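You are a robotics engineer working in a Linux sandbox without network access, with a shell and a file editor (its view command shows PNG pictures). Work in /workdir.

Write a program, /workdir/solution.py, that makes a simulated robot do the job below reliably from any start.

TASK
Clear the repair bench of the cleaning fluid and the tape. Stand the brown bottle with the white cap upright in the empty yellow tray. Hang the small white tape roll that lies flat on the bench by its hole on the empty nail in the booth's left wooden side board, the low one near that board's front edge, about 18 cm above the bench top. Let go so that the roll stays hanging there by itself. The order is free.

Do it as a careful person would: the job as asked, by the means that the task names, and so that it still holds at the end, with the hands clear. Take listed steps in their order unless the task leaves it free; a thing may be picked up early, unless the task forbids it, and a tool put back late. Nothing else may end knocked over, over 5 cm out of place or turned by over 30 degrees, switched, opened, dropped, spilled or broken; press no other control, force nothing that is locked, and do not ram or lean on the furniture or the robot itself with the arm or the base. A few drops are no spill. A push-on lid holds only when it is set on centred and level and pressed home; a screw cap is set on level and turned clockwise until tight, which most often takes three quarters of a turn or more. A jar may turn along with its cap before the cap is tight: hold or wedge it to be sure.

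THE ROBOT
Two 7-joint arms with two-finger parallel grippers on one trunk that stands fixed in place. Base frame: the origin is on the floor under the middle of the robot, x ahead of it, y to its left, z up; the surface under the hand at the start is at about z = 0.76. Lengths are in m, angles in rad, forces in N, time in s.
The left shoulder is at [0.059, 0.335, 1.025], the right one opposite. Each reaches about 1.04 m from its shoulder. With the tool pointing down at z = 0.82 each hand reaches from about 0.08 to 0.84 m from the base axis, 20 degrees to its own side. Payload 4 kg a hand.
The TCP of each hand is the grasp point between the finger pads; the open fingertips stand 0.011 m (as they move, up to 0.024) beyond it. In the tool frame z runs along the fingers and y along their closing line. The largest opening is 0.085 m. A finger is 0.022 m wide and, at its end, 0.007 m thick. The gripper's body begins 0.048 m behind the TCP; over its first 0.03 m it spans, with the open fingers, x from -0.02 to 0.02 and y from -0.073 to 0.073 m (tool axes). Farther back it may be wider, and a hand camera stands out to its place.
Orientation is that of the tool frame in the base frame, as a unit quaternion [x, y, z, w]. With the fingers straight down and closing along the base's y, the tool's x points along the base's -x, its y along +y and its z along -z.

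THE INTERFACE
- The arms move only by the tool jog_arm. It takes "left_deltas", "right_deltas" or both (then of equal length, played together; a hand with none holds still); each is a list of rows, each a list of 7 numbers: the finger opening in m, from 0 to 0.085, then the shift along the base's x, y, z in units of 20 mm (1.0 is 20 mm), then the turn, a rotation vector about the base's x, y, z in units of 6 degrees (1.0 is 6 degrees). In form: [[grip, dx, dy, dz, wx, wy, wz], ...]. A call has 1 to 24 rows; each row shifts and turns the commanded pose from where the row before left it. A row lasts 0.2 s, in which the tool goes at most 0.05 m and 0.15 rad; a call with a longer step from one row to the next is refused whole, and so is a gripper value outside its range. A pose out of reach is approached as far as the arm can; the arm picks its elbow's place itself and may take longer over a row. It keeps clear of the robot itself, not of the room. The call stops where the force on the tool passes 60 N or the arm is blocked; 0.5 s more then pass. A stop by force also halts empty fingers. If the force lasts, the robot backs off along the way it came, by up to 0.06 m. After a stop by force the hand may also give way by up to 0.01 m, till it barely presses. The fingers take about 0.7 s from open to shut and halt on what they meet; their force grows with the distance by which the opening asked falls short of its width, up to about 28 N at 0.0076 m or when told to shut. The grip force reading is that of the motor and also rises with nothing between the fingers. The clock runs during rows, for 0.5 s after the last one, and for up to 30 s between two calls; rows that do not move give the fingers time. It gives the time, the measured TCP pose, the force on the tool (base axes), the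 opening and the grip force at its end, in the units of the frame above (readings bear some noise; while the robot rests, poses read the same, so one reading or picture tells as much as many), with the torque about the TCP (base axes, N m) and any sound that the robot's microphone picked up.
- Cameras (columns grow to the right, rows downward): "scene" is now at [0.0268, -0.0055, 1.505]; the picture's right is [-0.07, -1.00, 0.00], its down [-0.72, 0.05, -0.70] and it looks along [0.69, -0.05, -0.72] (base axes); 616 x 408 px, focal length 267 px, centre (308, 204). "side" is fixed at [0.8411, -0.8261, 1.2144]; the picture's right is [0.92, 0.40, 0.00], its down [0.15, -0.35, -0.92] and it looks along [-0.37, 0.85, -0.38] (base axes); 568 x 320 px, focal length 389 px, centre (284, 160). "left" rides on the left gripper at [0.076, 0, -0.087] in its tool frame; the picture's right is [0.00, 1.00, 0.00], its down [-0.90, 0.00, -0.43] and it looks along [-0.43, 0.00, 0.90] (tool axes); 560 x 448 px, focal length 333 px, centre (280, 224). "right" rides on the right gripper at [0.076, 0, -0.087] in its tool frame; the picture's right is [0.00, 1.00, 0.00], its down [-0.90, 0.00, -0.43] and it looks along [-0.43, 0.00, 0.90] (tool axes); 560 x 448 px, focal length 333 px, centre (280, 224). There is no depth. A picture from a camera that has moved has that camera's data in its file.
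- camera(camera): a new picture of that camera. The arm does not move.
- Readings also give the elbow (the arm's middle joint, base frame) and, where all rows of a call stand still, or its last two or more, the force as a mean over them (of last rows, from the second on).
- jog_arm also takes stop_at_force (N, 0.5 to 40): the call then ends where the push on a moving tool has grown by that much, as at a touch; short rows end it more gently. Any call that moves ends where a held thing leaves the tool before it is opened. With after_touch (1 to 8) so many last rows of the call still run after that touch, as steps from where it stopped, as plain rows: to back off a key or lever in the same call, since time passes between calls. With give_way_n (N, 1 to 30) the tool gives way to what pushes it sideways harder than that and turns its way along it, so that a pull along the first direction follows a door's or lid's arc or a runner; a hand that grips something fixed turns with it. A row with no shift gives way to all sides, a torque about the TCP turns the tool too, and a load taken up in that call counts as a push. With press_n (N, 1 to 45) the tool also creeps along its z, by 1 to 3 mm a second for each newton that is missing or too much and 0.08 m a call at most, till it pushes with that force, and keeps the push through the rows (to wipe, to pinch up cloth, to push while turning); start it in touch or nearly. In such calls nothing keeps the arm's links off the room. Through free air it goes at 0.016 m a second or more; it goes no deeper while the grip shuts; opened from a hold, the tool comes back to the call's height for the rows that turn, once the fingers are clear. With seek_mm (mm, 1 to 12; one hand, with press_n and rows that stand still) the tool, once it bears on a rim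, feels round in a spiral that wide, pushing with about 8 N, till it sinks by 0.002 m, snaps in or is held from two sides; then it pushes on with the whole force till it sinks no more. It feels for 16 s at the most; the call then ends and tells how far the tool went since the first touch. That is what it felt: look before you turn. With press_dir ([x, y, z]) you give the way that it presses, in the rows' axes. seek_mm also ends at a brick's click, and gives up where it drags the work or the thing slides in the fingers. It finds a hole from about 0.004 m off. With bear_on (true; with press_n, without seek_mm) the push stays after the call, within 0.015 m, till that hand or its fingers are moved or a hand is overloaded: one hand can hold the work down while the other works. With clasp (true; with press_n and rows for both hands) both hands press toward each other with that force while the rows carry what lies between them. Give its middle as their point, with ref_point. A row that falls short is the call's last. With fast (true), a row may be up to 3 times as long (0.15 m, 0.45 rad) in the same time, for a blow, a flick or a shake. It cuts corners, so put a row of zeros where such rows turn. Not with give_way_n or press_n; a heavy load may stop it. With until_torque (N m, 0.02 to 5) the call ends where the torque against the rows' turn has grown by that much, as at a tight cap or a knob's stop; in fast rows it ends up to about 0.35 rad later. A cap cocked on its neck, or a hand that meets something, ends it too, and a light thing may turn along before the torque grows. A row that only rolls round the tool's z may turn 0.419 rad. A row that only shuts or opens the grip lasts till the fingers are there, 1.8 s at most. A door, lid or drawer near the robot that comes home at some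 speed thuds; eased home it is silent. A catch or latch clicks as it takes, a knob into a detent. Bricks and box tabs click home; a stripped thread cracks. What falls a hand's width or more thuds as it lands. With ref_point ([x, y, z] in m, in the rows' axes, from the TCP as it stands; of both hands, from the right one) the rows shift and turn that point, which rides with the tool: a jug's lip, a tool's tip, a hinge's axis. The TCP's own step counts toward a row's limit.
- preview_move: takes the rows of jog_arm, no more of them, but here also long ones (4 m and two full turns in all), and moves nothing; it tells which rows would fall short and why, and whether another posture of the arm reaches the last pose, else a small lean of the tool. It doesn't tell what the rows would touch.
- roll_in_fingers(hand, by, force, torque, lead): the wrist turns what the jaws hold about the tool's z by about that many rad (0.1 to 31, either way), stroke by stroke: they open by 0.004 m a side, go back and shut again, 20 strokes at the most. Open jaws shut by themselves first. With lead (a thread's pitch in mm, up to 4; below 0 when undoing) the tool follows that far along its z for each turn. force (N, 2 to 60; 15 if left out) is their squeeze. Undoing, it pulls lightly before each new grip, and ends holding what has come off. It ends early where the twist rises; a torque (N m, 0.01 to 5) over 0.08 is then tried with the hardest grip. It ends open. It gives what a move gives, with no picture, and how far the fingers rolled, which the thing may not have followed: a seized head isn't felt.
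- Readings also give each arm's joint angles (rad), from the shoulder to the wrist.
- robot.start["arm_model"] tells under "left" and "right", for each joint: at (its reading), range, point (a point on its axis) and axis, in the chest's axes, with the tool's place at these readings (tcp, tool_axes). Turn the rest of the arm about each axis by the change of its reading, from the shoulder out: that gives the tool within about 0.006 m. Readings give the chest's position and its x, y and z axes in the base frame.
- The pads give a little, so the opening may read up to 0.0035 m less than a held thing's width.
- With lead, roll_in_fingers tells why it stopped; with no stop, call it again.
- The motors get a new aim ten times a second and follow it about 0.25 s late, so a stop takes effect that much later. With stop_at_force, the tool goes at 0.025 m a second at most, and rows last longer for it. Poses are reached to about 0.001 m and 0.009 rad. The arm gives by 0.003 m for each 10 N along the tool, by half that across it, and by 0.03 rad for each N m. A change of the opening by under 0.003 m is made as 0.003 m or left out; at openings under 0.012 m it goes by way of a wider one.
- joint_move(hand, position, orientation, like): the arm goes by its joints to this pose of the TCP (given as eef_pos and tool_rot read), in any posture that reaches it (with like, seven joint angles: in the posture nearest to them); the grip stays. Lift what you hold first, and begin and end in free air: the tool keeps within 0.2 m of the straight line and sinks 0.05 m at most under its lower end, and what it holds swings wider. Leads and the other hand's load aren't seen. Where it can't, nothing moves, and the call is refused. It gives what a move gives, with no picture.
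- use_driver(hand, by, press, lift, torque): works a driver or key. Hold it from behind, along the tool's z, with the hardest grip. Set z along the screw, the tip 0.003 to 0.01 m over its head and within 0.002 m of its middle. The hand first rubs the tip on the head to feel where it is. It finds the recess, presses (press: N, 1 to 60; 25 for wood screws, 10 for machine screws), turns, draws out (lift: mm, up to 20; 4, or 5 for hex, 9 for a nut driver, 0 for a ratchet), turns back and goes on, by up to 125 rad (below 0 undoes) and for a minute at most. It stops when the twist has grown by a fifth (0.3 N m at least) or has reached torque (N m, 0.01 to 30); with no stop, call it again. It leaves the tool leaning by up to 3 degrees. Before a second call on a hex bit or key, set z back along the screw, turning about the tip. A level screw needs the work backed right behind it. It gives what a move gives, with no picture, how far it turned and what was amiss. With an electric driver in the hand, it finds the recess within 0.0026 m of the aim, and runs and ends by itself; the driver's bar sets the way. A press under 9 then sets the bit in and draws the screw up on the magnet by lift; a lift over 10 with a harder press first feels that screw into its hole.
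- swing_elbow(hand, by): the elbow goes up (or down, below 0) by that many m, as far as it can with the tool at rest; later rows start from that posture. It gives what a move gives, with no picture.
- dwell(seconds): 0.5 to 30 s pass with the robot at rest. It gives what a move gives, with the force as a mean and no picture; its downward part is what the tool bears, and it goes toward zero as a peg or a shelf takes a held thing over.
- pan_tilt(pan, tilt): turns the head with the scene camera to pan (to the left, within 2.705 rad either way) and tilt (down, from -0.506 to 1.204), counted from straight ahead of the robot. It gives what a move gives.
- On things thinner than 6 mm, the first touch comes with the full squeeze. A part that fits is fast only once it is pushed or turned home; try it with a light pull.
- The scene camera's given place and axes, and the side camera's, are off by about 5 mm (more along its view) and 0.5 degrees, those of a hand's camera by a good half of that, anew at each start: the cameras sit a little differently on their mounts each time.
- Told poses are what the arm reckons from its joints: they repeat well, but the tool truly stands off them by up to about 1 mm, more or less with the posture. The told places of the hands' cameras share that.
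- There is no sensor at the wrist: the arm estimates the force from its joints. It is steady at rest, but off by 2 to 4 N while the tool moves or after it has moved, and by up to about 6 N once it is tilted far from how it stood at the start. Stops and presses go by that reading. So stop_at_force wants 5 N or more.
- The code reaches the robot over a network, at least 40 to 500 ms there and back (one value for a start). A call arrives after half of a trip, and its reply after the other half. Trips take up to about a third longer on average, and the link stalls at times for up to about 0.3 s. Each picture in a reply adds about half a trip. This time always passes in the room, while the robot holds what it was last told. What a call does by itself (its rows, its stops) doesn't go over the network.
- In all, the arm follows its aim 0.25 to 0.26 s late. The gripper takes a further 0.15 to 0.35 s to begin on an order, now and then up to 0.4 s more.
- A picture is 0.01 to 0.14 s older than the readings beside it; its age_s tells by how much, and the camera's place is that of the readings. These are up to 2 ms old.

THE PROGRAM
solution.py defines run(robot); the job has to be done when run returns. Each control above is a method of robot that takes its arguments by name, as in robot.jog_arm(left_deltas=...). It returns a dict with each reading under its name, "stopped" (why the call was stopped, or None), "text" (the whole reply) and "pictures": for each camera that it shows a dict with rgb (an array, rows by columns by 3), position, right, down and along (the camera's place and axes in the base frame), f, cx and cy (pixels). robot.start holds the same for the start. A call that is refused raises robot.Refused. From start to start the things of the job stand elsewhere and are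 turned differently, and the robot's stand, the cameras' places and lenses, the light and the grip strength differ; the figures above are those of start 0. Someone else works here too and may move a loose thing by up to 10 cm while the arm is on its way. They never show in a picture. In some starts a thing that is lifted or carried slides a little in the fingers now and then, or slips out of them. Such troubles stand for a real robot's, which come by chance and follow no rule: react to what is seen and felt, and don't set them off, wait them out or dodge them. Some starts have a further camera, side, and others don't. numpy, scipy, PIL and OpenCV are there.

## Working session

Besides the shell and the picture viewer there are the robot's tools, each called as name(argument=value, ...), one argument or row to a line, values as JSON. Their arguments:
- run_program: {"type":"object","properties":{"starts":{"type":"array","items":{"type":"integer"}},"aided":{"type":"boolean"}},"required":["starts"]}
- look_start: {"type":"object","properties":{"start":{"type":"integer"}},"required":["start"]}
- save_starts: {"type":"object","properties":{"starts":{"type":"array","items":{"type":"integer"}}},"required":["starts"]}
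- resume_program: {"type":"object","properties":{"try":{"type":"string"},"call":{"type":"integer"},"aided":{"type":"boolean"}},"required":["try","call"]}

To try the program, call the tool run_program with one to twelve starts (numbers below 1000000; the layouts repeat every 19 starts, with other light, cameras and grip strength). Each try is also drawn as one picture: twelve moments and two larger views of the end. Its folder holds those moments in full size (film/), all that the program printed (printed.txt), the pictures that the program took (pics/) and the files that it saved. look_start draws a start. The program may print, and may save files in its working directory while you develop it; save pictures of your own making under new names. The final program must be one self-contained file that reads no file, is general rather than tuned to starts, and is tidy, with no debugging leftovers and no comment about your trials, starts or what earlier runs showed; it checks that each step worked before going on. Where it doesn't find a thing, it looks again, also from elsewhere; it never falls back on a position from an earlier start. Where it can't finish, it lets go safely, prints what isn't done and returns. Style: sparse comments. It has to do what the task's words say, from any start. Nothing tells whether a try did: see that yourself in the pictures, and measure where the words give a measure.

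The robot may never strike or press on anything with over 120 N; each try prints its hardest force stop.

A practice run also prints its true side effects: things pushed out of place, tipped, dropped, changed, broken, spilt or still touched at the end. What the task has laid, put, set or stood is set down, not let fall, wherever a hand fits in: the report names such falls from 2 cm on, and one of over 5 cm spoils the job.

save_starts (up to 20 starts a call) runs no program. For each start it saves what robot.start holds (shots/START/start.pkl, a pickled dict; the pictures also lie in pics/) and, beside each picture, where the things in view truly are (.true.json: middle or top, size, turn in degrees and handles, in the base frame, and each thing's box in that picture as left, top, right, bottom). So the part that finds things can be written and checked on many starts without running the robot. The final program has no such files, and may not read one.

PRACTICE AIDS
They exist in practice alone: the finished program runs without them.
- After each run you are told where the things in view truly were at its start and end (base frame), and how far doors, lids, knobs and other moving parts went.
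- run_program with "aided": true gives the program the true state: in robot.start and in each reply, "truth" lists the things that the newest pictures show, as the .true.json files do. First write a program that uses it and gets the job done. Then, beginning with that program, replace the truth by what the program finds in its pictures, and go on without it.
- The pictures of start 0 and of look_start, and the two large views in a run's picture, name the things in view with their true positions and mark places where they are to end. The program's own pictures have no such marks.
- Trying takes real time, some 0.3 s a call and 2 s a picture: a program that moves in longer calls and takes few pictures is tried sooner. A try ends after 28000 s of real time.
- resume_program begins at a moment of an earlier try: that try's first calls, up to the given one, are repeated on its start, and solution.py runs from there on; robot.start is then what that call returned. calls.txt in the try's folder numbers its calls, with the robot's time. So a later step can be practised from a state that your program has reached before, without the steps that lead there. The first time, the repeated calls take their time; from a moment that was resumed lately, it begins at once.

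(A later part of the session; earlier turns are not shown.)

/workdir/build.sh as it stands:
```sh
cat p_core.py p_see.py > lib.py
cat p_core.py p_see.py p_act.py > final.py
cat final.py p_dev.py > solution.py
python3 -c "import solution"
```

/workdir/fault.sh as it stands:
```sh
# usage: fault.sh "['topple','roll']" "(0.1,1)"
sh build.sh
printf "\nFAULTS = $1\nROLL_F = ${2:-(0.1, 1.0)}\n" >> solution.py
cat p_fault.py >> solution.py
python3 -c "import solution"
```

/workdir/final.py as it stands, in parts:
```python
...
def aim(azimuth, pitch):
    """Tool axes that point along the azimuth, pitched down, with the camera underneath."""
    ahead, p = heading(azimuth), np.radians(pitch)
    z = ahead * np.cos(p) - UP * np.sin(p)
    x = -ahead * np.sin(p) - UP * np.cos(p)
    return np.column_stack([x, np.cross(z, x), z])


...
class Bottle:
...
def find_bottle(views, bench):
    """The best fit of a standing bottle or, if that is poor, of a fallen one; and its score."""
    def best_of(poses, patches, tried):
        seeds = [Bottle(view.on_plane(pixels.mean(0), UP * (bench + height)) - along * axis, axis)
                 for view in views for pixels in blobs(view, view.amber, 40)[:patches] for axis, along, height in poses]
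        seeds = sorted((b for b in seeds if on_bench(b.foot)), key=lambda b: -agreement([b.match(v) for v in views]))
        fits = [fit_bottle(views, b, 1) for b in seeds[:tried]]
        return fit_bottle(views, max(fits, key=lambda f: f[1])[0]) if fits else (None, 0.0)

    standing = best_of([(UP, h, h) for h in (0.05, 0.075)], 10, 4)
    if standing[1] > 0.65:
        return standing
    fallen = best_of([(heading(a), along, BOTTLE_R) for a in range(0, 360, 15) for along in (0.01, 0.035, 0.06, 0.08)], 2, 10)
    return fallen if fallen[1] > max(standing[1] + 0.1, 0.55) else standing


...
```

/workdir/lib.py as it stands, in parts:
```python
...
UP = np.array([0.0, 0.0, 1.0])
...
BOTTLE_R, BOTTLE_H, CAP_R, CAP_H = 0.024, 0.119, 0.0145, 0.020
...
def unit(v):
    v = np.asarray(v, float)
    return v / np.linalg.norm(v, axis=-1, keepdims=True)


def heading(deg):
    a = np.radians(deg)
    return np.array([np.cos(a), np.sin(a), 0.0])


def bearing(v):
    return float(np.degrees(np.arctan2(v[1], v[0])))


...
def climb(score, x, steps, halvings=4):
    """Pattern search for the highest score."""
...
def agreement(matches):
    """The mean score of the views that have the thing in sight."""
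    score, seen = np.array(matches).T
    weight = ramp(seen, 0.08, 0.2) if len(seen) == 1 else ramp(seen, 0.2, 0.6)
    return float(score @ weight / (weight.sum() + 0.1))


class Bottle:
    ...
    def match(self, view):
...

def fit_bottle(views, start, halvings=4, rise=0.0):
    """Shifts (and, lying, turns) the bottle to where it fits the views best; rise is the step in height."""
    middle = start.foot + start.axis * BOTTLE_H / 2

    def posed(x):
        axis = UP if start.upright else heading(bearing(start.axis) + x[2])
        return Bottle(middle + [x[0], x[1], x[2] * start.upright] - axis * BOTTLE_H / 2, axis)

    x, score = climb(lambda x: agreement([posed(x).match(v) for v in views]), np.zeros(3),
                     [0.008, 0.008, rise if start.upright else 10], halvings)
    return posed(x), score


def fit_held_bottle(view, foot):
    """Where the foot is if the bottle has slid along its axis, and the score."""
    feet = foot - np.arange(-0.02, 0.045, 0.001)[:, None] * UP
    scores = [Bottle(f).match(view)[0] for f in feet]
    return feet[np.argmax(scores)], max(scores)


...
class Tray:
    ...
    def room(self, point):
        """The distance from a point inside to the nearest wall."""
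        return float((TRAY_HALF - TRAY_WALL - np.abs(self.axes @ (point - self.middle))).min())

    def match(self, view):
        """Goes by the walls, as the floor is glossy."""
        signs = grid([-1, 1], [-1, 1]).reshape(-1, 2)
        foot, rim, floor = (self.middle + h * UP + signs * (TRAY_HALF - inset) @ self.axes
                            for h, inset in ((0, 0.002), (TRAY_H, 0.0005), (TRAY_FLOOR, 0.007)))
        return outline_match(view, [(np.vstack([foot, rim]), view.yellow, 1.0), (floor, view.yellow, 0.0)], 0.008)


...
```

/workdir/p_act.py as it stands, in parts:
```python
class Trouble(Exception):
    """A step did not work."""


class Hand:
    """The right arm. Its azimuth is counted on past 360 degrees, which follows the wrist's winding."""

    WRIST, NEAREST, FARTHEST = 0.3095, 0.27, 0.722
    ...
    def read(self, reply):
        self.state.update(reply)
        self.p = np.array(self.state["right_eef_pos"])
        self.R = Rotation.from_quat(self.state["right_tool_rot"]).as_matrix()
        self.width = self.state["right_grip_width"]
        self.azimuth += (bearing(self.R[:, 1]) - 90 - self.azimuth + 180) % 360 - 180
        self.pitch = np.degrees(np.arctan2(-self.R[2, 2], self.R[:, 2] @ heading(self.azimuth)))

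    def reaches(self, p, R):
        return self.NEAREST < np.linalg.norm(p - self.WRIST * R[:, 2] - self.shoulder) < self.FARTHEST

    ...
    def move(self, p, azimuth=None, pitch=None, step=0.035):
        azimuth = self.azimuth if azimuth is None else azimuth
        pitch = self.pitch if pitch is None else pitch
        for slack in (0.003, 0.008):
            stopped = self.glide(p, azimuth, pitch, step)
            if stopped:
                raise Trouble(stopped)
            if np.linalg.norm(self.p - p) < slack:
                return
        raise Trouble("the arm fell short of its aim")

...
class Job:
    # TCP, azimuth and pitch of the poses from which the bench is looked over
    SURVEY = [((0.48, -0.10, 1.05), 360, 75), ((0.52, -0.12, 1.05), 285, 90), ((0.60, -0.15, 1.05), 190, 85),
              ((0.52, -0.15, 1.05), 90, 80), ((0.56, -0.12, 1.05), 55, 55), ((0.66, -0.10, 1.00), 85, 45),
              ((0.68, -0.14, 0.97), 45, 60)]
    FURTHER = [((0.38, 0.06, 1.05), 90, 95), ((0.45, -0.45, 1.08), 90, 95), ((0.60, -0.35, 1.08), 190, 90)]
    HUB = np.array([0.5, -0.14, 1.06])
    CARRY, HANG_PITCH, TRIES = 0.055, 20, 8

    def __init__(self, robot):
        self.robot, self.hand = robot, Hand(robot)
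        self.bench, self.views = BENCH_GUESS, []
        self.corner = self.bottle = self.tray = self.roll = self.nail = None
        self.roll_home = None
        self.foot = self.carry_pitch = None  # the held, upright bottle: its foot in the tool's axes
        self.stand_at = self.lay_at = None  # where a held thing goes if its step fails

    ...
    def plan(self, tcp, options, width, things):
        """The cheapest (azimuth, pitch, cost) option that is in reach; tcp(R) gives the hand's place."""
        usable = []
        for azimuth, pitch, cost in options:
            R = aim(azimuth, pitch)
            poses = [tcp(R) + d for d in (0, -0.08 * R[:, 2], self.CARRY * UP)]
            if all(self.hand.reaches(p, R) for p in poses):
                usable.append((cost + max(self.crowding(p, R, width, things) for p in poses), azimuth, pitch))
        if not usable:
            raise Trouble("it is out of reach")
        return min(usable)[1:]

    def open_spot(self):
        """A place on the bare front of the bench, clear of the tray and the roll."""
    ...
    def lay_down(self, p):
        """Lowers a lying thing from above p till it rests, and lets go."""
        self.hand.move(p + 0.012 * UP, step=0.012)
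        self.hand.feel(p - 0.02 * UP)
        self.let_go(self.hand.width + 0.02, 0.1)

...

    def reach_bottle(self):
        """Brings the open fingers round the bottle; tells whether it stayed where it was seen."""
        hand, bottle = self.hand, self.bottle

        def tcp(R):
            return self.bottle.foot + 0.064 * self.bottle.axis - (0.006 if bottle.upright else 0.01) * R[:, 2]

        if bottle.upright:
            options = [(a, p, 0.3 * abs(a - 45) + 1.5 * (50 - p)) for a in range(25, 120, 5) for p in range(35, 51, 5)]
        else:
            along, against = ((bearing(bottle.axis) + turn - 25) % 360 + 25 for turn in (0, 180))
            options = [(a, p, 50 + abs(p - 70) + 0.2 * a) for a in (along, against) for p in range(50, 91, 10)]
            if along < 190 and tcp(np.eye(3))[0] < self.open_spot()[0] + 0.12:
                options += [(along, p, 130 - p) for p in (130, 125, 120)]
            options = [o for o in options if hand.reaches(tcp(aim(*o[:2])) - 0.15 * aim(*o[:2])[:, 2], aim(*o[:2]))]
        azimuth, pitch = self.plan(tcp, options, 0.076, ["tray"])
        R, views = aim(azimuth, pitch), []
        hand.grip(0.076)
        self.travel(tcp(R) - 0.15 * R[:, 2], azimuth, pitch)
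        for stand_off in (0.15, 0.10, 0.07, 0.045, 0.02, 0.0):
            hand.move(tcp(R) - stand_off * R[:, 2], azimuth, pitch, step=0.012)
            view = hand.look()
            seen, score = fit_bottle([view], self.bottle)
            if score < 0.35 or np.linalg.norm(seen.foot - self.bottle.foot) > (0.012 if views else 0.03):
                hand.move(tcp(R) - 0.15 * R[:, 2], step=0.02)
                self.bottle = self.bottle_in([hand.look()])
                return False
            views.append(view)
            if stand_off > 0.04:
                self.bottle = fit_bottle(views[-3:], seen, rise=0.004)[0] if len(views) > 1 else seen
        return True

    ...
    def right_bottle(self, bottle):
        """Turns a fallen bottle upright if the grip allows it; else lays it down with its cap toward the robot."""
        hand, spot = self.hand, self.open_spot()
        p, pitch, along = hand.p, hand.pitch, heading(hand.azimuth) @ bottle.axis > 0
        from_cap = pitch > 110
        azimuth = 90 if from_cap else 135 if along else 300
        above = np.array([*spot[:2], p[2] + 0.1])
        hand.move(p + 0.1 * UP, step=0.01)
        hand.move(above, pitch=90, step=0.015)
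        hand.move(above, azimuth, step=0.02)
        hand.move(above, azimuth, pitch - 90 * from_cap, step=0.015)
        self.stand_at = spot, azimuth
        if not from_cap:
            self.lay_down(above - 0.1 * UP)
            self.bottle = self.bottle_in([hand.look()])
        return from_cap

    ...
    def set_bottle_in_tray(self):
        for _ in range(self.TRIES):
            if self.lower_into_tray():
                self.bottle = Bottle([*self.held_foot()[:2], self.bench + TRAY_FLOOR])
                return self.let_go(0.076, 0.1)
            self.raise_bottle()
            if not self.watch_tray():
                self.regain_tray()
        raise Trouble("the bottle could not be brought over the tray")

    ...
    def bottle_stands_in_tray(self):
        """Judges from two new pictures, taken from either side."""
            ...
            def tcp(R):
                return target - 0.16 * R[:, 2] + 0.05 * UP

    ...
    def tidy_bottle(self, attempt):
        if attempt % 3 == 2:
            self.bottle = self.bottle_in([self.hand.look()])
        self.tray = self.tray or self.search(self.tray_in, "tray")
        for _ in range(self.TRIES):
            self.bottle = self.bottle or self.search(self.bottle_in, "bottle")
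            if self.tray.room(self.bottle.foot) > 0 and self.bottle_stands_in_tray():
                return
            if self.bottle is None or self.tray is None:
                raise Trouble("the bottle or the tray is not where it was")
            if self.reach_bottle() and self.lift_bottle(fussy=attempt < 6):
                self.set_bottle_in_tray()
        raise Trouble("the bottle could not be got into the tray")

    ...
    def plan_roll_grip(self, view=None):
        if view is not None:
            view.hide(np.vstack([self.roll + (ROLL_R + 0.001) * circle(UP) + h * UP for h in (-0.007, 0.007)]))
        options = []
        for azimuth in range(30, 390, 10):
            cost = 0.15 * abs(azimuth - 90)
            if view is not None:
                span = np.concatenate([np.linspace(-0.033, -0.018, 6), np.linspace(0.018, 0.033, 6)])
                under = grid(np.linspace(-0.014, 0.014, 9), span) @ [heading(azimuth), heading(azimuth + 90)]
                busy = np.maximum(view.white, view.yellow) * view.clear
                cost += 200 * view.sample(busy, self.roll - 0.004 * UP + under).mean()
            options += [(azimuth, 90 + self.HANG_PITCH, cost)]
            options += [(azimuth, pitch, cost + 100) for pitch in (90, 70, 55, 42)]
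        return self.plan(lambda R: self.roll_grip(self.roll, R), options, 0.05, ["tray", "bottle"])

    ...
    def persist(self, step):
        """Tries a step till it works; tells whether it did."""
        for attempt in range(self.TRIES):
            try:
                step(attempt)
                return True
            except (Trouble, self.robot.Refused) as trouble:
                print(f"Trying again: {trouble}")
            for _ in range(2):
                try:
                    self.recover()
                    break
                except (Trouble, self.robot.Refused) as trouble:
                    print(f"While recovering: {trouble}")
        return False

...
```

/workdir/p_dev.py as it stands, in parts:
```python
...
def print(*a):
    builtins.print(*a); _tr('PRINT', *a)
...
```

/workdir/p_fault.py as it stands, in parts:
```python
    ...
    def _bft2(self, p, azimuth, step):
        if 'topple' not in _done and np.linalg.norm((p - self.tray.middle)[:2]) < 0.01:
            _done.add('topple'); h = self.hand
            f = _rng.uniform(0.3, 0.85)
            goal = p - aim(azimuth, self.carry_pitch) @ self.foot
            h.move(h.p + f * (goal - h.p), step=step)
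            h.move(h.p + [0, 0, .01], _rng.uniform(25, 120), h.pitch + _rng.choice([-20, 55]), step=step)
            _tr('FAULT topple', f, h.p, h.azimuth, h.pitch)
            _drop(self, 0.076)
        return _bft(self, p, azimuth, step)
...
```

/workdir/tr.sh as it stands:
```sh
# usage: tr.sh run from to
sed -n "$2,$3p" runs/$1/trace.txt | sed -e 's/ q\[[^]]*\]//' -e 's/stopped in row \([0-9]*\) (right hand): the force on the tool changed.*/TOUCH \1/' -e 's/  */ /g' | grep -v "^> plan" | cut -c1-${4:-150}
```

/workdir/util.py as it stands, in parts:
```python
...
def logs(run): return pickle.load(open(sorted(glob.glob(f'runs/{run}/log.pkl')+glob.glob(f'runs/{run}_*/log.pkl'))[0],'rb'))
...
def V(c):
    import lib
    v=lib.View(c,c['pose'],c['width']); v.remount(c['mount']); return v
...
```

View /workdir/v/a.png

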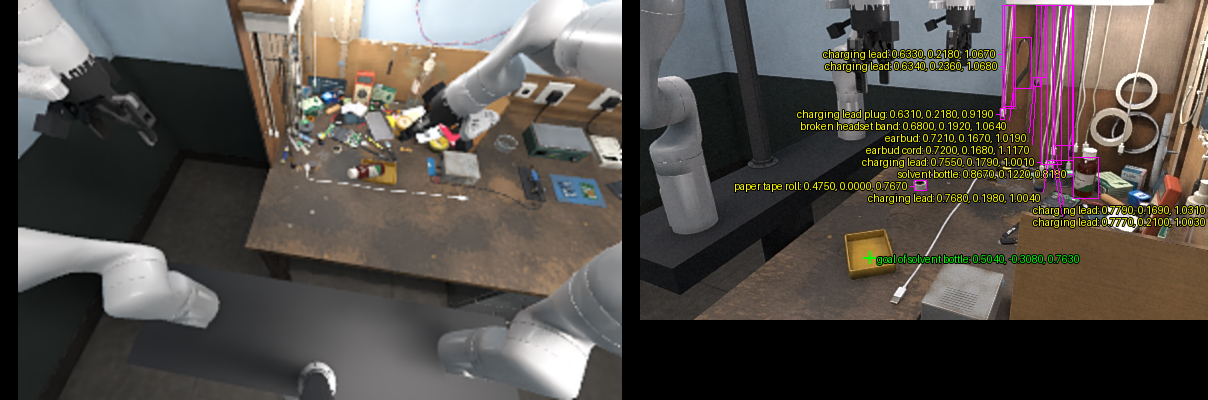

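```bash
cd /workdir && python3 - <<'E'
s=open('p_see.py').read()
a=s.index("def fit_bottle(views"); b=s.index("def fit_held_bottle")
s=s[:a]+'''def fit_bottle(views, start, halvings=4, rise=0.0):
    """Shifts the bottle, and turns a fallen one, to where it fits the views best.
    With rise, the search's step in height, it may also rest on something."""
    middle = start.foot + start.axis * BOTTLE_H / 2

    def posed(x):
        axis = UP if start.upright else unit(heading(bearing(start.axis) + x[3]) + (start.axis[2] + x[4]) * UP)
        return Bottle(middle + x[:3] - axis * BOTTLE_H / 2, axis)

    steps = [0.008, 0.008, rise] + ([] if start.upright else [10, 20 * rise])
    x, score = climb(lambda x: agreement([posed(x).match(v) for v in views]), np.zeros(len(steps)), steps, halvings)
    return posed(x), score


'''+s[b:]
open('p_see.py','w').write(s)

s=open('p_act.py').read()
def rep(a,b):
    global s
    assert s.count(a)==1,(s.count(a),a)
    s=s.replace(a,b)
rep('''    """A step did not work."""
''','''    """A step did not work."""


class Blocked(Trouble):
    """The arm did not get where it was sent."""
''')
rep("raise Trouble(stopped)","raise Blocked(stopped)")
rep('raise Trouble("the arm fell short of its aim")','raise Blocked("the arm fell short of its aim")')
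rep("CARRY, HANG_PITCH, TRIES = 0.055, 20, 8","CARRY, HANG_PITCH, TRIES, ROUNDS = 0.055, 20, 8, 5")
s=s.replace("for _ in range(self.TRIES):","for _ in range(self.ROUNDS):")
rep("""        self.roll_home = None
""","""        self.roll_home, self.planned, self.shunned = None, (0, 0), []
""")
rep("""                usable.append((cost + max(""","""                cost += 30 * sum(abs(azimuth - a) + abs(pitch - p) < 15 for a, p in self.shunned)
                usable.append((cost + max(""")
rep("""        return min(usable)[1:]
""","""        self.planned = min(usable)[1:]
        return self.planned
""")
rep("""                print(f"Trying again: {trouble}")
""","""                print(f"Trying again: {trouble}")
                if isinstance(trouble, Blocked):
                    self.shunned.append(self.planned)
""")
rep("""            options += [(azimuth, 90 + self.HANG_PITCH, cost)]
            options += [(azimuth, pitch, cost + 100) for pitch in (90, 70, 55, 42)]
""","""            options += [] if in_booth else [(azimuth, 90 + self.HANG_PITCH, cost)]
            options += [(azimuth, pitch, cost + 100 + 0.3 * abs(pitch - 60)) for pitch in (90, 70, 55, 42)]
""")
rep("""        options = []
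        for azimuth in range(30, 390, 10):""","""        in_booth = self.corner is not None and np.all((self.corner - self.roll)[:2] < [0.02, 0.3])
        options = []
        for azimuth in range(30, 390, 10):""")
rep("""        hand.move(above, azimuth, pitch - 90 * from_cap, step=0.015)
""","""        slope = np.degrees(np.arcsin(bottle.axis[2]))
        hand.move(above, azimuth, pitch - 90 * from_cap + (slope if along else -slope), step=0.015)
""")
rep("""            self.lay_down(above - 0.1 * UP)
""","""            self.lay_down(spot + (BOTTLE_R + 0.009) * UP)
""")
rep("""            if self.tray.room(self.bottle.foot) > 0 and self.bottle_stands_in_tray():""","""            if self.bottle.upright and self.tray.room(self.bottle.foot) > 0 and self.bottle_stands_in_tray():""")
rep("""            seen, score = fit_bottle([view], self.bottle)
            if score < 0.35 or np.linalg.norm(seen.foot - self.bottle.foot) > (0.012 if views else 0.03):""","""            seen, score = fit_bottle([view], self.bottle)
            if score < 0.35 or np.linalg.norm(seen.foot - self.bottle.foot) > (0.012 if views and bottle.upright else 0.03):""")
open('p_act.py','w').write(s)
E
sh build.sh; cat > t13.py <<'E'
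from util import *
from lib import *
L=logs('014_start66')
tr=open('runs/014_start66/trace.txt').read().split('FAULT topple')[1].split('> reach_bottle')[1].split('< reach')[0]
import re
ks=[int(k) for k in re.findall(r'look (\d+)',tr)][:6]
b=Bottle([0.5581,-0.103,0.7866],heading(113)); views=[]
print('true mid',L[ks[0]]['truth']['solvent bottle']['p'],'heading 119 slope 13')
for i,k in enumerate(ks):
    v=V(L[k]); seen,sc=fit_bottle([v],b); d=np.linalg.norm(seen.foot-b.foot); views.append(v)
    if i<4: b=fit_bottle(views[-3:],seen,rise=.004)[0] if i else seen
    print(k,'%.2f d%.3f'%(sc,d),(b.foot+.058*b.axis).round(3),round(bearing(b.axis)),np.degrees(np.arcsin(b.axis[2])).round())
E
time python3 t13.py
```

```text
true mid [ 0.534 -0.065  0.799] heading 119 slope 13
19 0.66 d0.002 [ 0.529 -0.051  0.787] 118 0.0
20 0.58 d0.011 [ 0.531 -0.058  0.795] 119 12.0
21 0.71 d0.002 [ 0.533 -0.062  0.801] 118 8.0
22 0.75 d0.002 [ 0.534 -0.064  0.802] 119 8.0
23 0.79 d0.000 [ 0.534 -0.064  0.802] 119 8.0
real	0m5.555s
user	0m5.008s
sys	0m0.735s
```

```bash
cd /workdir && cp p_act.py keep/p_act_015.py && sed -i 's/f = _rng.uniform(0.3, 0.85)/f = _rng.uniform(0.5, 0.9)/; s/_rng.choice(\[-20, 55\])/_rng.choice([-20, -20, 55])/' p_fault.py && sh fault.sh "['topple','roll','shift']" "(0.3,1.0)"
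```

```text
(no output)
```

run_program(
  starts=[85,68,69,70,71,72],
  aided=true,
)

```text
start 85: the program ran to its end; ended at 271 s after 183 calls; force stops 0; side effects: none; picture: runs/015_start85/film.png
truly, at the start (base frame, m): solvent bottle middle [0.767, 0.122, 0.818], turned -90.0 degrees; yellow parts tray top [0.575, -0.116, 0.763], turned -89.0 degrees; paper tape roll middle [0.375, 0.0, 0.767], turned -90.0 degrees; paper tape roll nail top [0.591, 0.235, 0.936], turned 0.0 degrees; charging lead middle [0.533, 0.218, 1.067]; charging lead middle [0.534, 0.236, 1.068]; broken headset band middle [0.58, 0.192, 1.064], turned -90.0 degrees; earbud cord middle [0.62, 0.168, 1.117]; charging lead plug middle [0.533, 0.236, 0.922], turned 3.0 degrees; charging lead plug middle [0.531, 0.218, 0.919], turned 0.0 degrees; earbud middle [0.621, 0.167, 1.019], turned 117.0 degrees; string middle [0.549, 0.248, 0.927]; charging lead middle [0.655, 0.178, 1.001]; charging lead middle [0.668, 0.198, 1.004]; charging lead middle [0.679, 0.168, 1.031]; charging lead middle [0.677, 0.21, 1.003]
truly, at the end (base frame, m): solvent bottle middle [0.576, -0.111, 0.822], turned -91.0 degrees; yellow parts tray top [0.576, -0.111, 0.763], turned -89.0 degrees; paper tape roll middle [0.592, 0.235, 0.923], turned 0.0 degrees; paper tape roll nail top [0.591, 0.235, 0.936], turned 0.0 degrees; solvent bottle cap middle [0.576, -0.111, 0.873], turned -91.0 degrees; data cable middle [0.5, -0.107, 0.762]; charging lead middle [0.534, 0.236, 1.068]; parts tray middle [0.576, -0.111, 0.77], turned -89.0 degrees; charging lead middle [0.533, 0.218, 1.067]; tweezer leg middle [0.642, -0.101, 0.764], turned to -0.0 degrees (shut 0.0, open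 3.0); speaker module middle [0.651, -0.152, 0.763], turned -155.0 degrees; earbud middle [0.621, 0.167, 1.019], turned 117.0 degrees; tweezers middle [0.647, -0.088, 0.761], turned 68.0 degrees; earbud cord middle [0.62, 0.168, 1.117]; broken headset band middle [0.58, 0.192, 1.064], turned -90.0 degrees; pry spatula middle [0.666, -0.149, 0.76], turned -161.0 degrees
truly, parts that move: tweezer leg turns from 0 (shut) to 3 (open) degrees: -0 at the start, -0 to -0 on the way, -0 at the end; soldering station dial turns from 0 (shut) to 140 (open) degrees: 0 at the start, 0 to 0 on the way, 0 at the end; battery flex connector turns from 0 (shut) to 115 (open) degrees: -0 at the start, -0 to -0 on the way, -0 at the end; display flex connector turns from 0 (shut) to 115 (open) degrees: -0 at the start, -0 to -0 on the way, -0 at the end
Trying again: induced drop
Trying again: induced drop
The bottle stands in the tray.
The tape roll hangs on the nail.

start 68: the program ran to its end; ended at 315 s after 226 calls; force stops 0; side effects: none; picture: runs/015_start68/film.png
truly, at the start (base frame, m): solvent bottle middle [0.701, 0.027, 0.818], turned -140.0 degrees; yellow parts tray top [0.717, -0.268, 0.763], turned -177.0 degrees; paper tape roll middle [0.475, -0.05, 0.767], turned -90.0 degrees; paper tape roll nail top [0.691, 0.185, 0.936], turned 0.0 degrees; charging lead middle [0.633, 0.168, 1.067]; charging lead middle [0.634, 0.186, 1.068]; broken headset band middle [0.68, 0.142, 1.064], turned -90.0 degrees; charging lead plug middle [0.633, 0.186, 0.922], turned 3.0 degrees; charging lead plug middle [0.631, 0.168, 0.919], turned 0.0 degrees; string middle [0.649, 0.198, 0.927]; earbud middle [0.721, 0.117, 1.019], turned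 117.0 degrees; charging lead middle [0.755, 0.128, 1.001]; data cable middle [0.6, -0.157, 0.762]; charging lead middle [0.768, 0.148, 1.004]; charging lead middle [0.779, 0.118, 1.031]; charging lead middle [0.773, 0.187, 0.993]
truly, at the end (base frame, m): solvent bottle middle [0.722, -0.266, 0.822], turned -150.0 degrees; yellow parts tray top [0.717, -0.268, 0.763], turned -177.0 degrees; paper tape roll middle [0.692, 0.185, 0.923], turned 0.0 degrees; paper tape roll nail top [0.691, 0.185, 0.936], turned 0.0 degrees; solvent bottle cap middle [0.722, -0.266, 0.873], turned -150.0 degrees; data cable middle [0.601, -0.157, 0.762]; broken headset band middle [0.68, 0.142, 1.064], turned -90.0 degrees; charging lead middle [0.633, 0.168, 1.067]; earbud middle [0.721, 0.117, 1.019], turned 117.0 degrees; charging lead middle [0.634, 0.186, 1.068]; charging lead plug middle [0.631, 0.168, 0.919], turned 0.0 degrees; charging lead middle [0.755, 0.128, 1.001]; charging lead plug middle [0.633, 0.186, 0.922], turned 3.0 degrees; tweezer leg middle [0.741, -0.152, 0.764], turned to -0.0 degrees (shut 0.0, open 3.0); charging lead middle [0.779, 0.118, 1.031]; tweezers middle [0.749, -0.141, 0.761], turned 55.0 degrees
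truly, parts that move: tweezer leg turns from 0 (shut) to 3 (open) degrees: -0 at the start, -0 to -0 on the way, -0 at the end; display flex connector turns from 0 (shut) to 115 (open) degrees: -0 at the start, -0 to -0 on the way, -0 at the end; battery flex connector turns from 0 (shut) to 115 (open) degrees: -0 at the start, -0 to -0 on the way, -0 at the end; soldering station dial turns from 0 (shut) to 140 (open) degrees: 0 at the start, 0 to 0 on the way, 0 at the end
Trying again: it slipped out of the fingers
Trying again: it slipped out of the fingers
Trying again: induced drop
The bottle stands in the tray.
The tape roll hangs on the nail.

start 69: the program ran to its end; ended at 203 s after 158 calls; force stops 0; side effects: none; picture: runs/015_start69/film.png
truly, at the start (base frame, m): solvent bottle middle [0.675, 0.035, 0.818], turned -125.0 degrees; yellow parts tray top [0.717, -0.218, 0.763], turned -177.0 degrees; paper tape roll middle [0.475, 0.0, 0.767], turned -90.0 degrees; paper tape roll nail top [0.691, 0.235, 0.936], turned 0.0 degrees; charging lead middle [0.633, 0.218, 1.067]; charging lead middle [0.634, 0.236, 1.068]; broken headset band middle [0.68, 0.192, 1.064], turned -90.0 degrees; charging lead plug middle [0.631, 0.218, 0.919], turned 0.0 degrees; charging lead plug middle [0.633, 0.236, 0.922], turned 3.0 degrees; string middle [0.649, 0.248, 0.927]; earbud cord middle [0.72, 0.168, 1.117]; earbud middle [0.721, 0.167, 1.019], turned 117.0 degrees; data cable middle [0.6, -0.107, 0.762]; solvent bottle cap middle [0.675, 0.035, 0.869], turned -125.0 degrees; charging lead middle [0.755, 0.178, 1.001]; charging lead middle [0.768, 0.198, 1.004]
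truly, at the end (base frame, m): solvent bottle middle [0.715, -0.223, 0.822], turned -119.0 degrees; yellow parts tray top [0.717, -0.218, 0.763], turned -177.0 degrees; paper tape roll middle [0.691, 0.235, 0.923], turned -179.0 degrees; paper tape roll nail top [0.691, 0.235, 0.936], turned 0.0 degrees; solvent bottle cap middle [0.715, -0.223, 0.873], turned -119.0 degrees; data cable middle [0.6, -0.107, 0.762]; parts tray middle [0.717, -0.218, 0.77], turned -177.0 degrees; broken headset band middle [0.68, 0.192, 1.064], turned -90.0 degrees; earbud middle [0.721, 0.167, 1.019], turned 117.0 degrees; charging lead middle [0.633, 0.218, 1.067]; tweezer leg middle [0.742, -0.1, 0.764], turned to -0.0 degrees (shut 0.0, open 3.0); earbud cord middle [0.72, 0.168, 1.117]; charging lead middle [0.634, 0.236, 1.068]; tweezers middle [0.747, -0.088, 0.761], turned 66.0 degrees; speaker module middle [0.751, -0.152, 0.763], turned -155.0 degrees; data cable USB plug middle [0.604, -0.381, 0.764], turned -90.0 degrees
truly, parts that move: tweezer leg turns from 0 (shut) to 3 (open) degrees: -0 at the start, -0 to 3.2 on the way, -0 at the end; soldering station dial turns from 0 (shut) to 140 (open) degrees: 0 at the start, 0 to 0 on the way, 0 at the end; display flex connector turns from 0 (shut) to 115 (open) degrees: -0 at the start, -0 to -0 on the way, -0 at the end; battery flex connector turns from 0 (shut) to 115 (open) degrees: -0 at the start, -0 to -0 on the way, -0 at the end
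Trying again: induced drop
Trying again: induced drop
The bottle stands in the tray.
The tape roll hangs on the nail.

start 70: the program ran to its end; ended at 394 s after 257 calls; force stops 0; side effects: none; picture: runs/015_start70/film.png
truly, at the start (base frame, m): solvent bottle middle [0.668, 0.088, 0.818], turned -11.0 degrees; yellow parts tray top [0.521, -0.207, 0.763], turned -38.0 degrees; paper tape roll middle [0.475, 0.0, 0.767], turned -90.0 degrees; paper tape roll nail top [0.691, 0.235, 0.936], turned 0.0 degrees; charging lead middle [0.633, 0.218, 1.067]; charging lead middle [0.634, 0.236, 1.068]; broken headset band middle [0.68, 0.192, 1.064], turned -90.0 degrees; charging lead plug middle [0.631, 0.218, 0.919], turned 0.0 degrees; charging lead plug middle [0.633, 0.236, 0.922], turned 3.0 degrees; string middle [0.649, 0.248, 0.927]; earbud cord middle [0.72, 0.168, 1.117]; earbud middle [0.721, 0.167, 1.019], turned 117.0 degrees; parts tray middle [0.521, -0.207, 0.77], turned -38.0 degrees; data cable middle [0.6, -0.107, 0.762]; solvent bottle cap middle [0.668, 0.088, 0.869], turned -11.0 degrees; charging lead middle [0.755, 0.178, 1.001]
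truly, at the end (base frame, m): solvent bottle middle [0.515, -0.21, 0.822], turned 48.0 degrees; yellow parts tray top [0.514, -0.213, 0.763], turned -39.0 degrees; paper tape roll middle [0.692, 0.235, 0.923], turned 2.0 degrees; paper tape roll nail top [0.691, 0.235, 0.936], turned 0.0 degrees; solvent bottle cap middle [0.515, -0.21, 0.873], turned 48.0 degrees; parts tray middle [0.514, -0.213, 0.77], turned -39.0 degrees; data cable middle [0.6, -0.107, 0.762]; broken headset band middle [0.68, 0.192, 1.064], turned -90.0 degrees; sim tray middle [0.663, -0.304, 0.761], turned -169.0 degrees; earbud middle [0.721, 0.167, 1.019], turned 117.0 degrees; charging lead middle [0.633, 0.218, 1.067]; earbud cord middle [0.72, 0.168, 1.117]; tweezer leg middle [0.742, -0.101, 0.764], turned to -0.0 degrees (shut 0.0, open 3.0); charging lead middle [0.634, 0.236, 1.068]; tweezers middle [0.747, -0.088, 0.761], turned 68.0 degrees; speaker module middle [0.751, -0.152, 0.763], turned -155.0 degrees
truly, parts that move: tweezer leg turns from 0 (shut) to 3 (open) degrees: -0 at the start, -0 to -0 on the way, -0 at the end; soldering station dial turns from 0 (shut) to 140 (open) degrees: 0 at the start, 0 to 0 on the way, 0 at the end; display flex connector turns from 0 (shut) to 115 (open) degrees: -0 at the start, -0 to -0 on the way, -0 at the end
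Trying again: induced drop
Trying again: induced drop
The bottle stands in the tray.
The tape roll hangs on the nail.

start 71: the program ran to its end; ended at 267 s after 186 calls; force stops 0; side effects: none; picture: runs/015_start71/film.png
truly, at the start (base frame, m): solvent bottle middle [0.867, 0.122, 0.818], turned -90.0 degrees; yellow parts tray top [0.491, -0.191, 0.763], turned 38.0 degrees; paper tape roll middle [0.475, 0.0, 0.767], turned -90.0 degrees; paper tape roll nail top [0.691, 0.235, 0.936], turned 0.0 degrees; charging lead middle [0.634, 0.236, 1.068]; charging lead middle [0.633, 0.218, 1.067]; charging lead plug middle [0.633, 0.236, 0.922], turned 3.0 degrees; charging lead plug middle [0.631, 0.218, 0.919], turned 0.0 degrees; string middle [0.649, 0.248, 0.927]; broken headset band middle [0.68, 0.192, 1.064], turned -90.0 degrees; earbud cord middle [0.72, 0.168, 1.117]; charging lead middle [0.755, 0.178, 1.001]; charging lead middle [0.773, 0.237, 0.993]; charging lead middle [0.768, 0.198, 1.004]; parts tray middle [0.491, -0.191, 0.77], turned 38.0 degrees; charging lead middle [0.777, 0.225, 1.001]
truly, at the end (base frame, m): solvent bottle middle [0.49, -0.193, 0.822], turned -55.0 degrees; yellow parts tray top [0.491, -0.191, 0.763], turned 38.0 degrees; paper tape roll middle [0.691, 0.235, 0.923], turned 180.0 degrees; paper tape roll nail top [0.691, 0.235, 0.936], turned 0.0 degrees; solvent bottle cap middle [0.49, -0.193, 0.873], turned -55.0 degrees; parts tray middle [0.491, -0.191, 0.77], turned 38.0 degrees; data cable middle [0.6, -0.107, 0.762]; broken headset band middle [0.68, 0.192, 1.064], turned -90.0 degrees; charging lead middle [0.633, 0.218, 1.067]; earbud cord middle [0.72, 0.168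, 1.117]; tweezer leg middle [0.742, -0.101, 0.764], turned to -0.0 degrees (shut 0.0, open 3.0); charging lead middle [0.634, 0.236, 1.068]; tweezers middle [0.747, -0.088, 0.761], turned 68.0 degrees; speaker module middle [0.751, -0.152, 0.763], turned -155.0 degrees; data cable USB plug middle [0.604, -0.381, 0.764], turned -90.0 degrees; stencil pouch middle [0.719, -0.29, 0.761], turned -179.0 degrees
truly, parts that move: soldering station dial turns from 0 (shut) to 140 (open) degrees: 0 at the start, 0 to 0 on the way, 0 at the end; tweezer leg turns from 0 (shut) to 3 (open) degrees: -0 at the start, -0 to -0 on the way, -0 at the end; display flex connector turns from 0 (shut) to 115 (open) degrees: -0 at the start, -0 to -0 on the way, -0 at the end; battery flex connector turns from 0 (shut) to 115 (open) degrees: -0 at the start, -0 to -0 on the way, -0 at the end
Trying again: induced drop
Trying again: induced drop
The bottle stands in the tray.
The tape roll hangs on the nail.

start 72: the program ran to its end; ended at 947 s after 573 calls; force stops 0; side effects: solvent bottle tipped; solvent bottle was dropped, not set down; picture: runs/015_start72/film.png
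truly, at the start (base frame, m): solvent bottle middle [0.685, 0.07, 0.818], turned -99.0 degrees; yellow parts tray top [0.717, -0.218, 0.763], turned -177.0 degrees; paper tape roll middle [0.475, 0.0, 0.767], turned -90.0 degrees; paper tape roll nail top [0.691, 0.235, 0.936], turned 0.0 degrees; charging lead middle [0.633, 0.218, 1.067]; charging lead middle [0.634, 0.236, 1.068]; charging lead plug middle [0.631, 0.218, 0.919], turned 0.0 degrees; broken headset band middle [0.68, 0.192, 1.064], turned -90.0 degrees; charging lead plug middle [0.633, 0.236, 0.922], turned 3.0 degrees; string middle [0.649, 0.248, 0.927]; earbud middle [0.721, 0.167, 1.019], turned 117.0 degrees; earbud cord middle [0.72, 0.168, 1.117]; solvent bottle cap middle [0.685, 0.07, 0.869], turned -99.0 degrees; charging lead middle [0.755, 0.178, 1.001]; charging lead middle [0.768, 0.198, 1.004]; charging lead middle [0.779, 0.168, 1.031]
truly, at the end (base frame, m): solvent bottle middle [0.847, -0.126, 0.792], turned -95.0 degrees; yellow parts tray top [0.717, -0.218, 0.763], turned -177.0 degrees; paper tape roll middle [0.692, 0.235, 0.923], turned -180.0 degrees; paper tape roll nail top [0.691, 0.235, 0.936], turned 0.0 degrees; data cable middle [0.6, -0.107, 0.762]; parts tray middle [0.717, -0.218, 0.77], turned -177.0 degrees; broken headset band middle [0.68, 0.192, 1.064], turned -90.0 degrees; sim tray middle [0.663, -0.304, 0.761], turned -169.0 degrees; earbud middle [0.721, 0.167, 1.019], turned 117.0 degrees; charging lead middle [0.633, 0.218, 1.067]; earbud cord middle [0.72, 0.168, 1.117]; tweezer leg middle [0.742, -0.101, 0.764], turned to -0.0 degrees (shut 0.0, open 3.0); charging lead middle [0.634, 0.236, 1.068]; tweezers middle [0.747, -0.088, 0.761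], turned 68.0 degrees; speaker module middle [0.751, -0.152, 0.763], turned -155.0 degrees; data cable USB plug middle [0.604, -0.381, 0.764], turned -90.0 degrees
truly, parts that move: tweezer leg turns from 0 (shut) to 3 (open) degrees: -0 at the start, -0 to -0 on the way, -0 at the end; soldering station dial turns from 0 (shut) to 140 (open) degrees: 0 at the start, 0 to 0 on the way, 0 at the end; display flex connector turns from 0 (shut) to 115 (open) degrees: -0 at the start, -0 to -0 on the way, -0 at the end; spray button slides from 0 (shut) to 6 (open) mm: -0 at the start, -0 to -0 on the way, -0 at the end
Trying again: induced drop
Trying again: the bottle could not be got into the tray
Trying again: stopped in row 2 (right hand): the arm was blocked (hand on something outside); the commanded pose is now the measured one
Trying again: stopped in row 2 (right hand): the arm was blocked (hand on something outside); the commanded pose is now the measured one
Trying again: stopped in row 2 (right hand): the arm was blocked (hand on something outside); the commanded pose is now the measured one
Trying again: the bottle could not be got into the tray
Trying again: stopped in row 2 (right hand): the arm was blocked (hand on something outside); the commanded pose is now the measured one
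Trying again: stopped in row 2 (right hand): the arm was blocked (hand on something outside); the commanded pose is now the measured one
Trying again: induced drop
Trying again: stopped in row 2 (right hand): the arm was blocked (hand on something outside); the commanded pose is now the measured one
Trying again: stopped in row 2 (right hand): the arm was blocked (hand on something outside); the commanded pose is now the measured one
Trying again: the bottle could not be got into the tray
Trying again: stopped in row 2 (right hand): the arm was blocked (hand on something outside); the commanded pose is now the measured one
Trying again: stopped in row 2 (right hand): the arm was blocked (hand on something outside); the commanded pose is now the measured one
Trying again: the bottle could not be got into the tray
Trying again: stopped in row 2 (right hand): the arm was blocked (hand on something outside); the commanded pose is now the measured one
Trying again: stopped in row 2 (right hand): the arm was blocked (hand on something outside); the commanded pose is now the measured one
Not done: the bottle is not in the tray.
The tape roll hangs on the nail.
```

```bash
cd /workdir && for s in 85 68 69 70 71 72; do echo == $s rb=$(grep -c "> right_bottle" runs/015_start$s/trace.txt) $(grep -A12 -E "FAULT (top|roll)" runs/015_start$s/trace.txt | grep -E "true (solvent|paper tape roll \[)" | cut -c14-80); done; n=$(grep -n "FAULT topple" runs/015_start72/trace.txt | cut -d: -f1); sh tr.sh 015_start72 $n $((n+330)) 90 | grep -E "plan|PRINT|find_bottle|blocked" | head -24;  grep -B2 -m1 "PRINT.*blocked" runs/015_start72/trace.txt | cut -c1-120; grep -B2 "PRINT.*slipped" runs/015_start68/trace.txt | cut -c1-190
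```

```text
== 85 rb=2 solvent bottle [ 0.58 -0.071 0.8 ] 76 -17.0 paper tape roll [0.447 0.03 0.767] 0 -90.0
== 68 rb=0 paper tape roll [0.614 0.023 0.767] 0 -94.0
== 69 rb=0 solvent bottle [ 0.737 -0.056 0.821] 10 -123.0 paper tape roll [0.546 0.029 0.767] 0 -90.0
== 70 rb=2 solvent bottle [ 0.57 -0.221 0.802] 74 68.0 paper tape roll [0.635 0.108 0.767] 0 -48.0
== 71 rb=0 solvent bottle [ 0.667 -0.072 0.818] 0 -55.0 paper tape roll [0.68 0.095 0.767] 0 -88.0
== 72 rb=0 solvent bottle [ 0.847 -0.126 0.792] 89 -95.0 paper tape roll [0.554 0.037 0.767] 0 -89.0
PRINT Trying again: induced drop
 find_bottle (Bottle([ 0.7952 -0.1482 0.758 ],up),0.192)
 find_bottle (Bottle([ 0.7909 -0.1335 0.758 ],up),0.296)
 find_bottle (Bottle([ 0.7909 -0.1335 0.758 ],up),0.296)
 find_bottle (Bottle([ 0.7772 -0.1343 0.758 ],up),0.542)
< plan (45,50)
 find_bottle (Bottle([ 0.7776 -0.16 0.758 ],up),0.375)
 find_bottle (Bottle([ 0.7806 -0.1404 0.758 ],up),0.392)
 find_bottle (Bottle([ 0.7806 -0.1404 0.758 ],up),0.392)
 find_bottle (Bottle([ 0.7772 -0.1337 0.758 ],up),0.543)
< plan (45,50)
 find_bottle (Bottle([ 0.7776 -0.1596 0.758 ],up),0.379)
 find_bottle (Bottle([ 0.781 -0.1408 0.758 ],up),0.392)
 find_bottle (Bottle([ 0.781 -0.1408 0.758 ],up),0.392)
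 find_bottle (Bottle([ 0.7761 -0.1346 0.758 ],up),0.548)
< plan (45,50)
 find_bottle (Bottle([ 0.7769 -0.1599 0.758 ],up),0.387)
 find_bottle (Bottle([ 0.7811 -0.14 0.758 ],up),0.400)
 find_bottle (Bottle([ 0.7811 -0.14 0.758 ],up),0.400)
 find_bottle (Bottle([ 0.777 -0.1343 0.758 ],up),0.548)
< plan (45,50)
 find_bottle (Bottle([ 0.7778 -0.1592 0.758 ],up),0.382)
 find_bottle (Bottle([ 0.7808 -0.1403 0.758 ],up),0.392)
 find_bottle (Bottle([ 0.7808 -0.1403 0.758 ],up),0.392)
252 [ 0.8324 -0.3697  0.9693] 33/60 w0.076 q[-0.1  1.   0.4  0.7 -0.8  1.2 -2.1] F[0.1, 5.3, 1.5]   
254 [ 0.8353 -0.3678  0.9614] 33/59 w0.0763 q[ 0.   0.9  0.4  0.9 -0.8  1.  -2.1] F[-0.2, 4.9, 2.8]  stopped in row 2 (r
PRINT Trying again: stopped in row 2 (right hand): the arm was blocked (hand on something outside); the commanded pose i
        true solvent bottle [ 0.747 -0.102  0.82 ] 6 -152.0
64 [ 0.744  -0.1175  0.8841] 45/50 w0.0372 q[ 0.1  0.8  0.   1.4 -1.   0.5 -1.7] F[-2.0, -0.7, 1.1]  stopped in row 11 (right hand): the held thing left the tool; the commanded 
PRINT Trying again: it slipped out of the fingers
--
        true solvent bottle [ 0.746 -0.096  0.818] 0 -148.0
90 [ 0.7437 -0.0967  0.9128] 45/50 w0.0372 q[ 0.2  0.8  0.1  1.4 -0.9  0.6 -1.8] F[0.7, 0.8, -1.4]  stopped in row 3 (right hand): the held thing left the tool; the commanded  
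PRINT Trying again: it slipped out of the fingers
```

```bash
cd /workdir && python3 - <<'E'
s=open('p_act.py').read()
def rep(a,b):
    global s
    assert s.count(a)==1,(s.count(a),a)
    s=s.replace(a,b)
rep('''        """Tries a step till it works; tells whether it did."""
        for attempt in range(self.TRIES):
            try:''','''        """Tries a step till it works, but does not keep bumping; tells whether it worked."""
        bumps_before = len(self.shunned)
        for attempt in range(self.TRIES):
            if len(self.shunned) - bumps_before == 3:
                break
            try:''')
rep("""            if score < 0.35 or np.linalg.norm(seen.foot - self.bottle.foot) > (0.012 if views and bottle.upright else 0.03):""",
"""            leeway = 0.012 if views and bottle.upright else 0.03
            if score < 0.35 or np.linalg.norm(seen.foot - self.bottle.foot) > leeway:""")
a=s.index("        if bottle.upright:\n            options = [(a, p, 0.3"); b=s.index("        azimuth, pitch = self.plan(tcp, options, 0.076, [\"tray\"])")
s=s[:a]+'''        options = [(a, p) + (cost,) for a, p, cost in self.bottle_grips()
                   if hand.reaches(tcp(aim(a, p)) - 0.15 * aim(a, p)[:, 2], aim(a, p))]
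'''.replace("(a, p) + (cost,)","(a, p, cost)")+s[b:]
rep('''    def reach_bottle(self):''','''    def bottle_grips(self):
        """Options (azimuth, pitch, cost). Only a grip from its cap's side can turn a fallen bottle upright."""
        bottle = self.bottle
        if bottle.upright:
            return [(a, p, 0.3 * abs(a - 45) + 1.5 * (50 - p)) for a in range(25, 120, 5) for p in range(35, 51, 5)]
        along, against = ((bearing(bottle.axis) + turn - 25) % 360 + 25 for turn in (0, 180))
        options = [(a, p, 50 + abs(p - 70) + 0.2 * a) for a in (along, against) for p in range(50, 91, 10)]
        if along < 190 and (bottle.foot + bottle.axis * BOTTLE_H / 2)[0] < self.open_spot()[0] + 0.12:
            options += [(along, p, 130 - p) for p in (130, 125, 120)]
        return options

    def reach_bottle(self):''')
open('p_act.py','w').write(s)
s=open('p_see.py').read()
rep("""    fallen = best_of([(heading(a), along, BOTTLE_R) for a in range(0, 360, 15) for along in (0.01, 0.035, 0.06, 0.08)], 2, 10)
""","""    lying = [(heading(a), along, BOTTLE_R) for a in range(0, 360, 15) for along in (0.01, 0.035, 0.06, 0.08)]
    fallen = best_of(lying, 2, 10)
""")
open('p_see.py','w').write(s)
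E
sh build.sh; awk 'length>120{print FILENAME": "FNR": "length}' final.py; python3 -m pyflakes final.py 2>&1 | head; sed -n '/^    def bottle_grips/,/^    def held_foot/p' p_act.py; sed -n '/^    # Recovering/,$p' p_act.py
```

```text
python3.13: No module named pyflakes
    def bottle_grips(self):
        """Options (azimuth, pitch, cost). Only a grip from its cap's side can turn a fallen bottle upright."""
        bottle = self.bottle
        if bottle.upright:
            return [(a, p, 0.3 * abs(a - 45) + 1.5 * (50 - p)) for a in range(25, 120, 5) for p in range(35, 51, 5)]
        along, against = ((bearing(bottle.axis) + turn - 25) % 360 + 25 for turn in (0, 180))
        options = [(a, p, 50 + abs(p - 70) + 0.2 * a) for a in (along, against) for p in range(50, 91, 10)]
        if along < 190 and (bottle.foot + bottle.axis * BOTTLE_H / 2)[0] < self.open_spot()[0] + 0.12:
            options += [(along, p, 130 - p) for p in (130, 125, 120)]
        return options

    def reach_bottle(self):
        """Brings the open fingers round the bottle; tells whether it stayed where it was seen."""
        hand, bottle = self.hand, self.bottle

        def tcp(R):
            return self.bottle.foot + 0.064 * self.bottle.axis - (0.006 if bottle.upright else 0.01) * R[:, 2]

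        options = [(a, p, cost) for a, p, cost in self.bottle_grips()
                   if hand.reaches(tcp(aim(a, p)) - 0.15 * aim(a, p)[:, 2], aim(a, p))]
        azimuth, pitch = self.plan(tcp, options, 0.076, ["tray"])
        R, views = aim(azimuth, pitch), []
        hand.grip(0.076)
        self.travel(tcp(R) - 0.15 * R[:, 2], azimuth, pitch)
        for stand_off in (0.15, 0.10, 0.07, 0.045, 0.02, 0.0):
            hand.move(tcp(R) - stand_off * R[:, 2], azimuth, pitch, step=0.012)
            view = hand.look()
            seen, score = fit_bottle([view], self.bottle)
            leeway = 0.012 if views and bottle.upright else 0.03
            if score < 0.35 or np.linalg.norm(seen.foot - self.bottle.foot) > leeway:
                hand.move(tcp(R) - 0.15 * R[:, 2], step=0.02)
                self.bottle = self.bottle_in([hand.look()])
                return False
            views.append(view)
            if stand_off > 0.04:
                self.bottle = fit_bottle(views[-3:], seen, rise=0.004)[0] if len(views) > 1 else seen
        return True

    def lift_bottle(self, fussy):
        """Tells whether the bottle is now upright in the hand."""
        hand, bottle = self.hand, self.bottle
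        self.stand_at, self.lay_at = (bottle.foot, hand.azimuth), (hand.p, hand.azimuth, hand.pitch)
        hand.grasp(2 * BOTTLE_R)
        gripped, self.bottle = hand.R.T @ (bottle.foot - hand.p) * [1, 0, 1], None
        if not bottle.upright and not self.right_bottle(bottle):
            return False
        self.foot, self.carry_pitch = gripped, hand.pitch
        self.raise_bottle()
        if fussy and np.linalg.norm(self.foot - gripped) > 0.012:
            raise Trouble("the bottle has slid in the fingers")
        if hand.p[1] > self.lane():
            hand.move(hand.p - 0.08 * heading(hand.azimuth), step=0.015)
        return True

    def right_bottle(self, bottle):
        """Turns a fallen bottle upright if the grip allows it; else lays it down with its cap toward the robot."""
        hand, spot = self.hand, self.open_spot()
        p, pitch, along = hand.p, hand.pitch, heading(hand.azimuth) @ bottle.axis > 0
        from_cap = pitch > 110
        azimuth = 90 if from_cap else 135 if along else 300
        above = np.array([*spot[:2], p[2] + 0.1])
        hand.move(p + 0.1 * UP, step=0.01)
        hand.move(above, pitch=90, step=0.015)
        hand.move(above, azimuth, step=0.02)
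        slope = np.degrees(np.arcsin(bottle.axis[2]))
        hand.move(above, azimuth, pitch - 90 * from_cap + (slope if along else -slope), step=0.015)
        self.stand_at = spot, azimuth
        if not from_cap:
            self.lay_down(spot + (BOTTLE_R + 0.009) * UP)
            self.bottle = self.bottle_in([hand.look()])
        return from_cap

    def held_foot(self):
    # Recovering

    def lay_back(self):
        p, azimuth, pitch = self.lay_at
        self.travel(p + self.CARRY * UP, azimuth, pitch)
        self.lay_down(p)

    def recover(self):
        """Leaves the hand empty and clear, and notes what it sees from there."""
        hand = self.hand
        if hand.holds() and self.foot is not None:
            self.put_bottle_back()
        elif hand.holds():
            if hand.p[1] > self.lane() and hand.pitch < 30:
                self.nail = None
                hand.move(hand.p + 0.008 * UP, step=0.004)
                hand.move(hand.p - 0.04 * heading(90), step=0.008)
            self.lay_back()
        else:
            self.let_go(min(0.076, max(hand.width + 0.035, 0.045)), 0.08 if hand.p[2] < self.bench + 0.2 else 0.0)
        view = hand.look()
        self.bottle = self.bottle or self.bottle_in([view])
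        self.roll = self.roll_in([view]) if self.roll is None else self.roll

    def persist(self, step):
        """Tries a step till it works, but does not keep bumping; tells whether it worked."""
        bumps_before = len(self.shunned)
        for attempt in range(self.TRIES):
            if len(self.shunned) - bumps_before == 3:
                break
            try:
                step(attempt)
                return True
            except (Trouble, self.robot.Refused) as trouble:
                print(f"Trying again: {trouble}")
                if isinstance(trouble, Blocked):
                    self.shunned.append(self.planned)
            for _ in range(2):
                try:
                    self.recover()
                    break
                except (Trouble, self.robot.Refused) as trouble:
                    print(f"While recovering: {trouble}")
        return False

    def do(self):
        self.park_left()
        self.persist(lambda _: self.survey())
        self.persist(self.tidy_bottle)
        roll_done = self.persist(self.tidy_roll)
        bottle_done = self.persist(self.tidy_bottle)
        self.persist(lambda _: self.travel(self.HUB, 90, 80))
        print("The bottle stands in the tray." if bottle_done else "Not done: the bottle is not in the tray.")
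        print("The tape roll hangs on the nail." if roll_done else "Not done: the tape roll is not on the nail.")


def run(robot):
    Job(robot).do()
```

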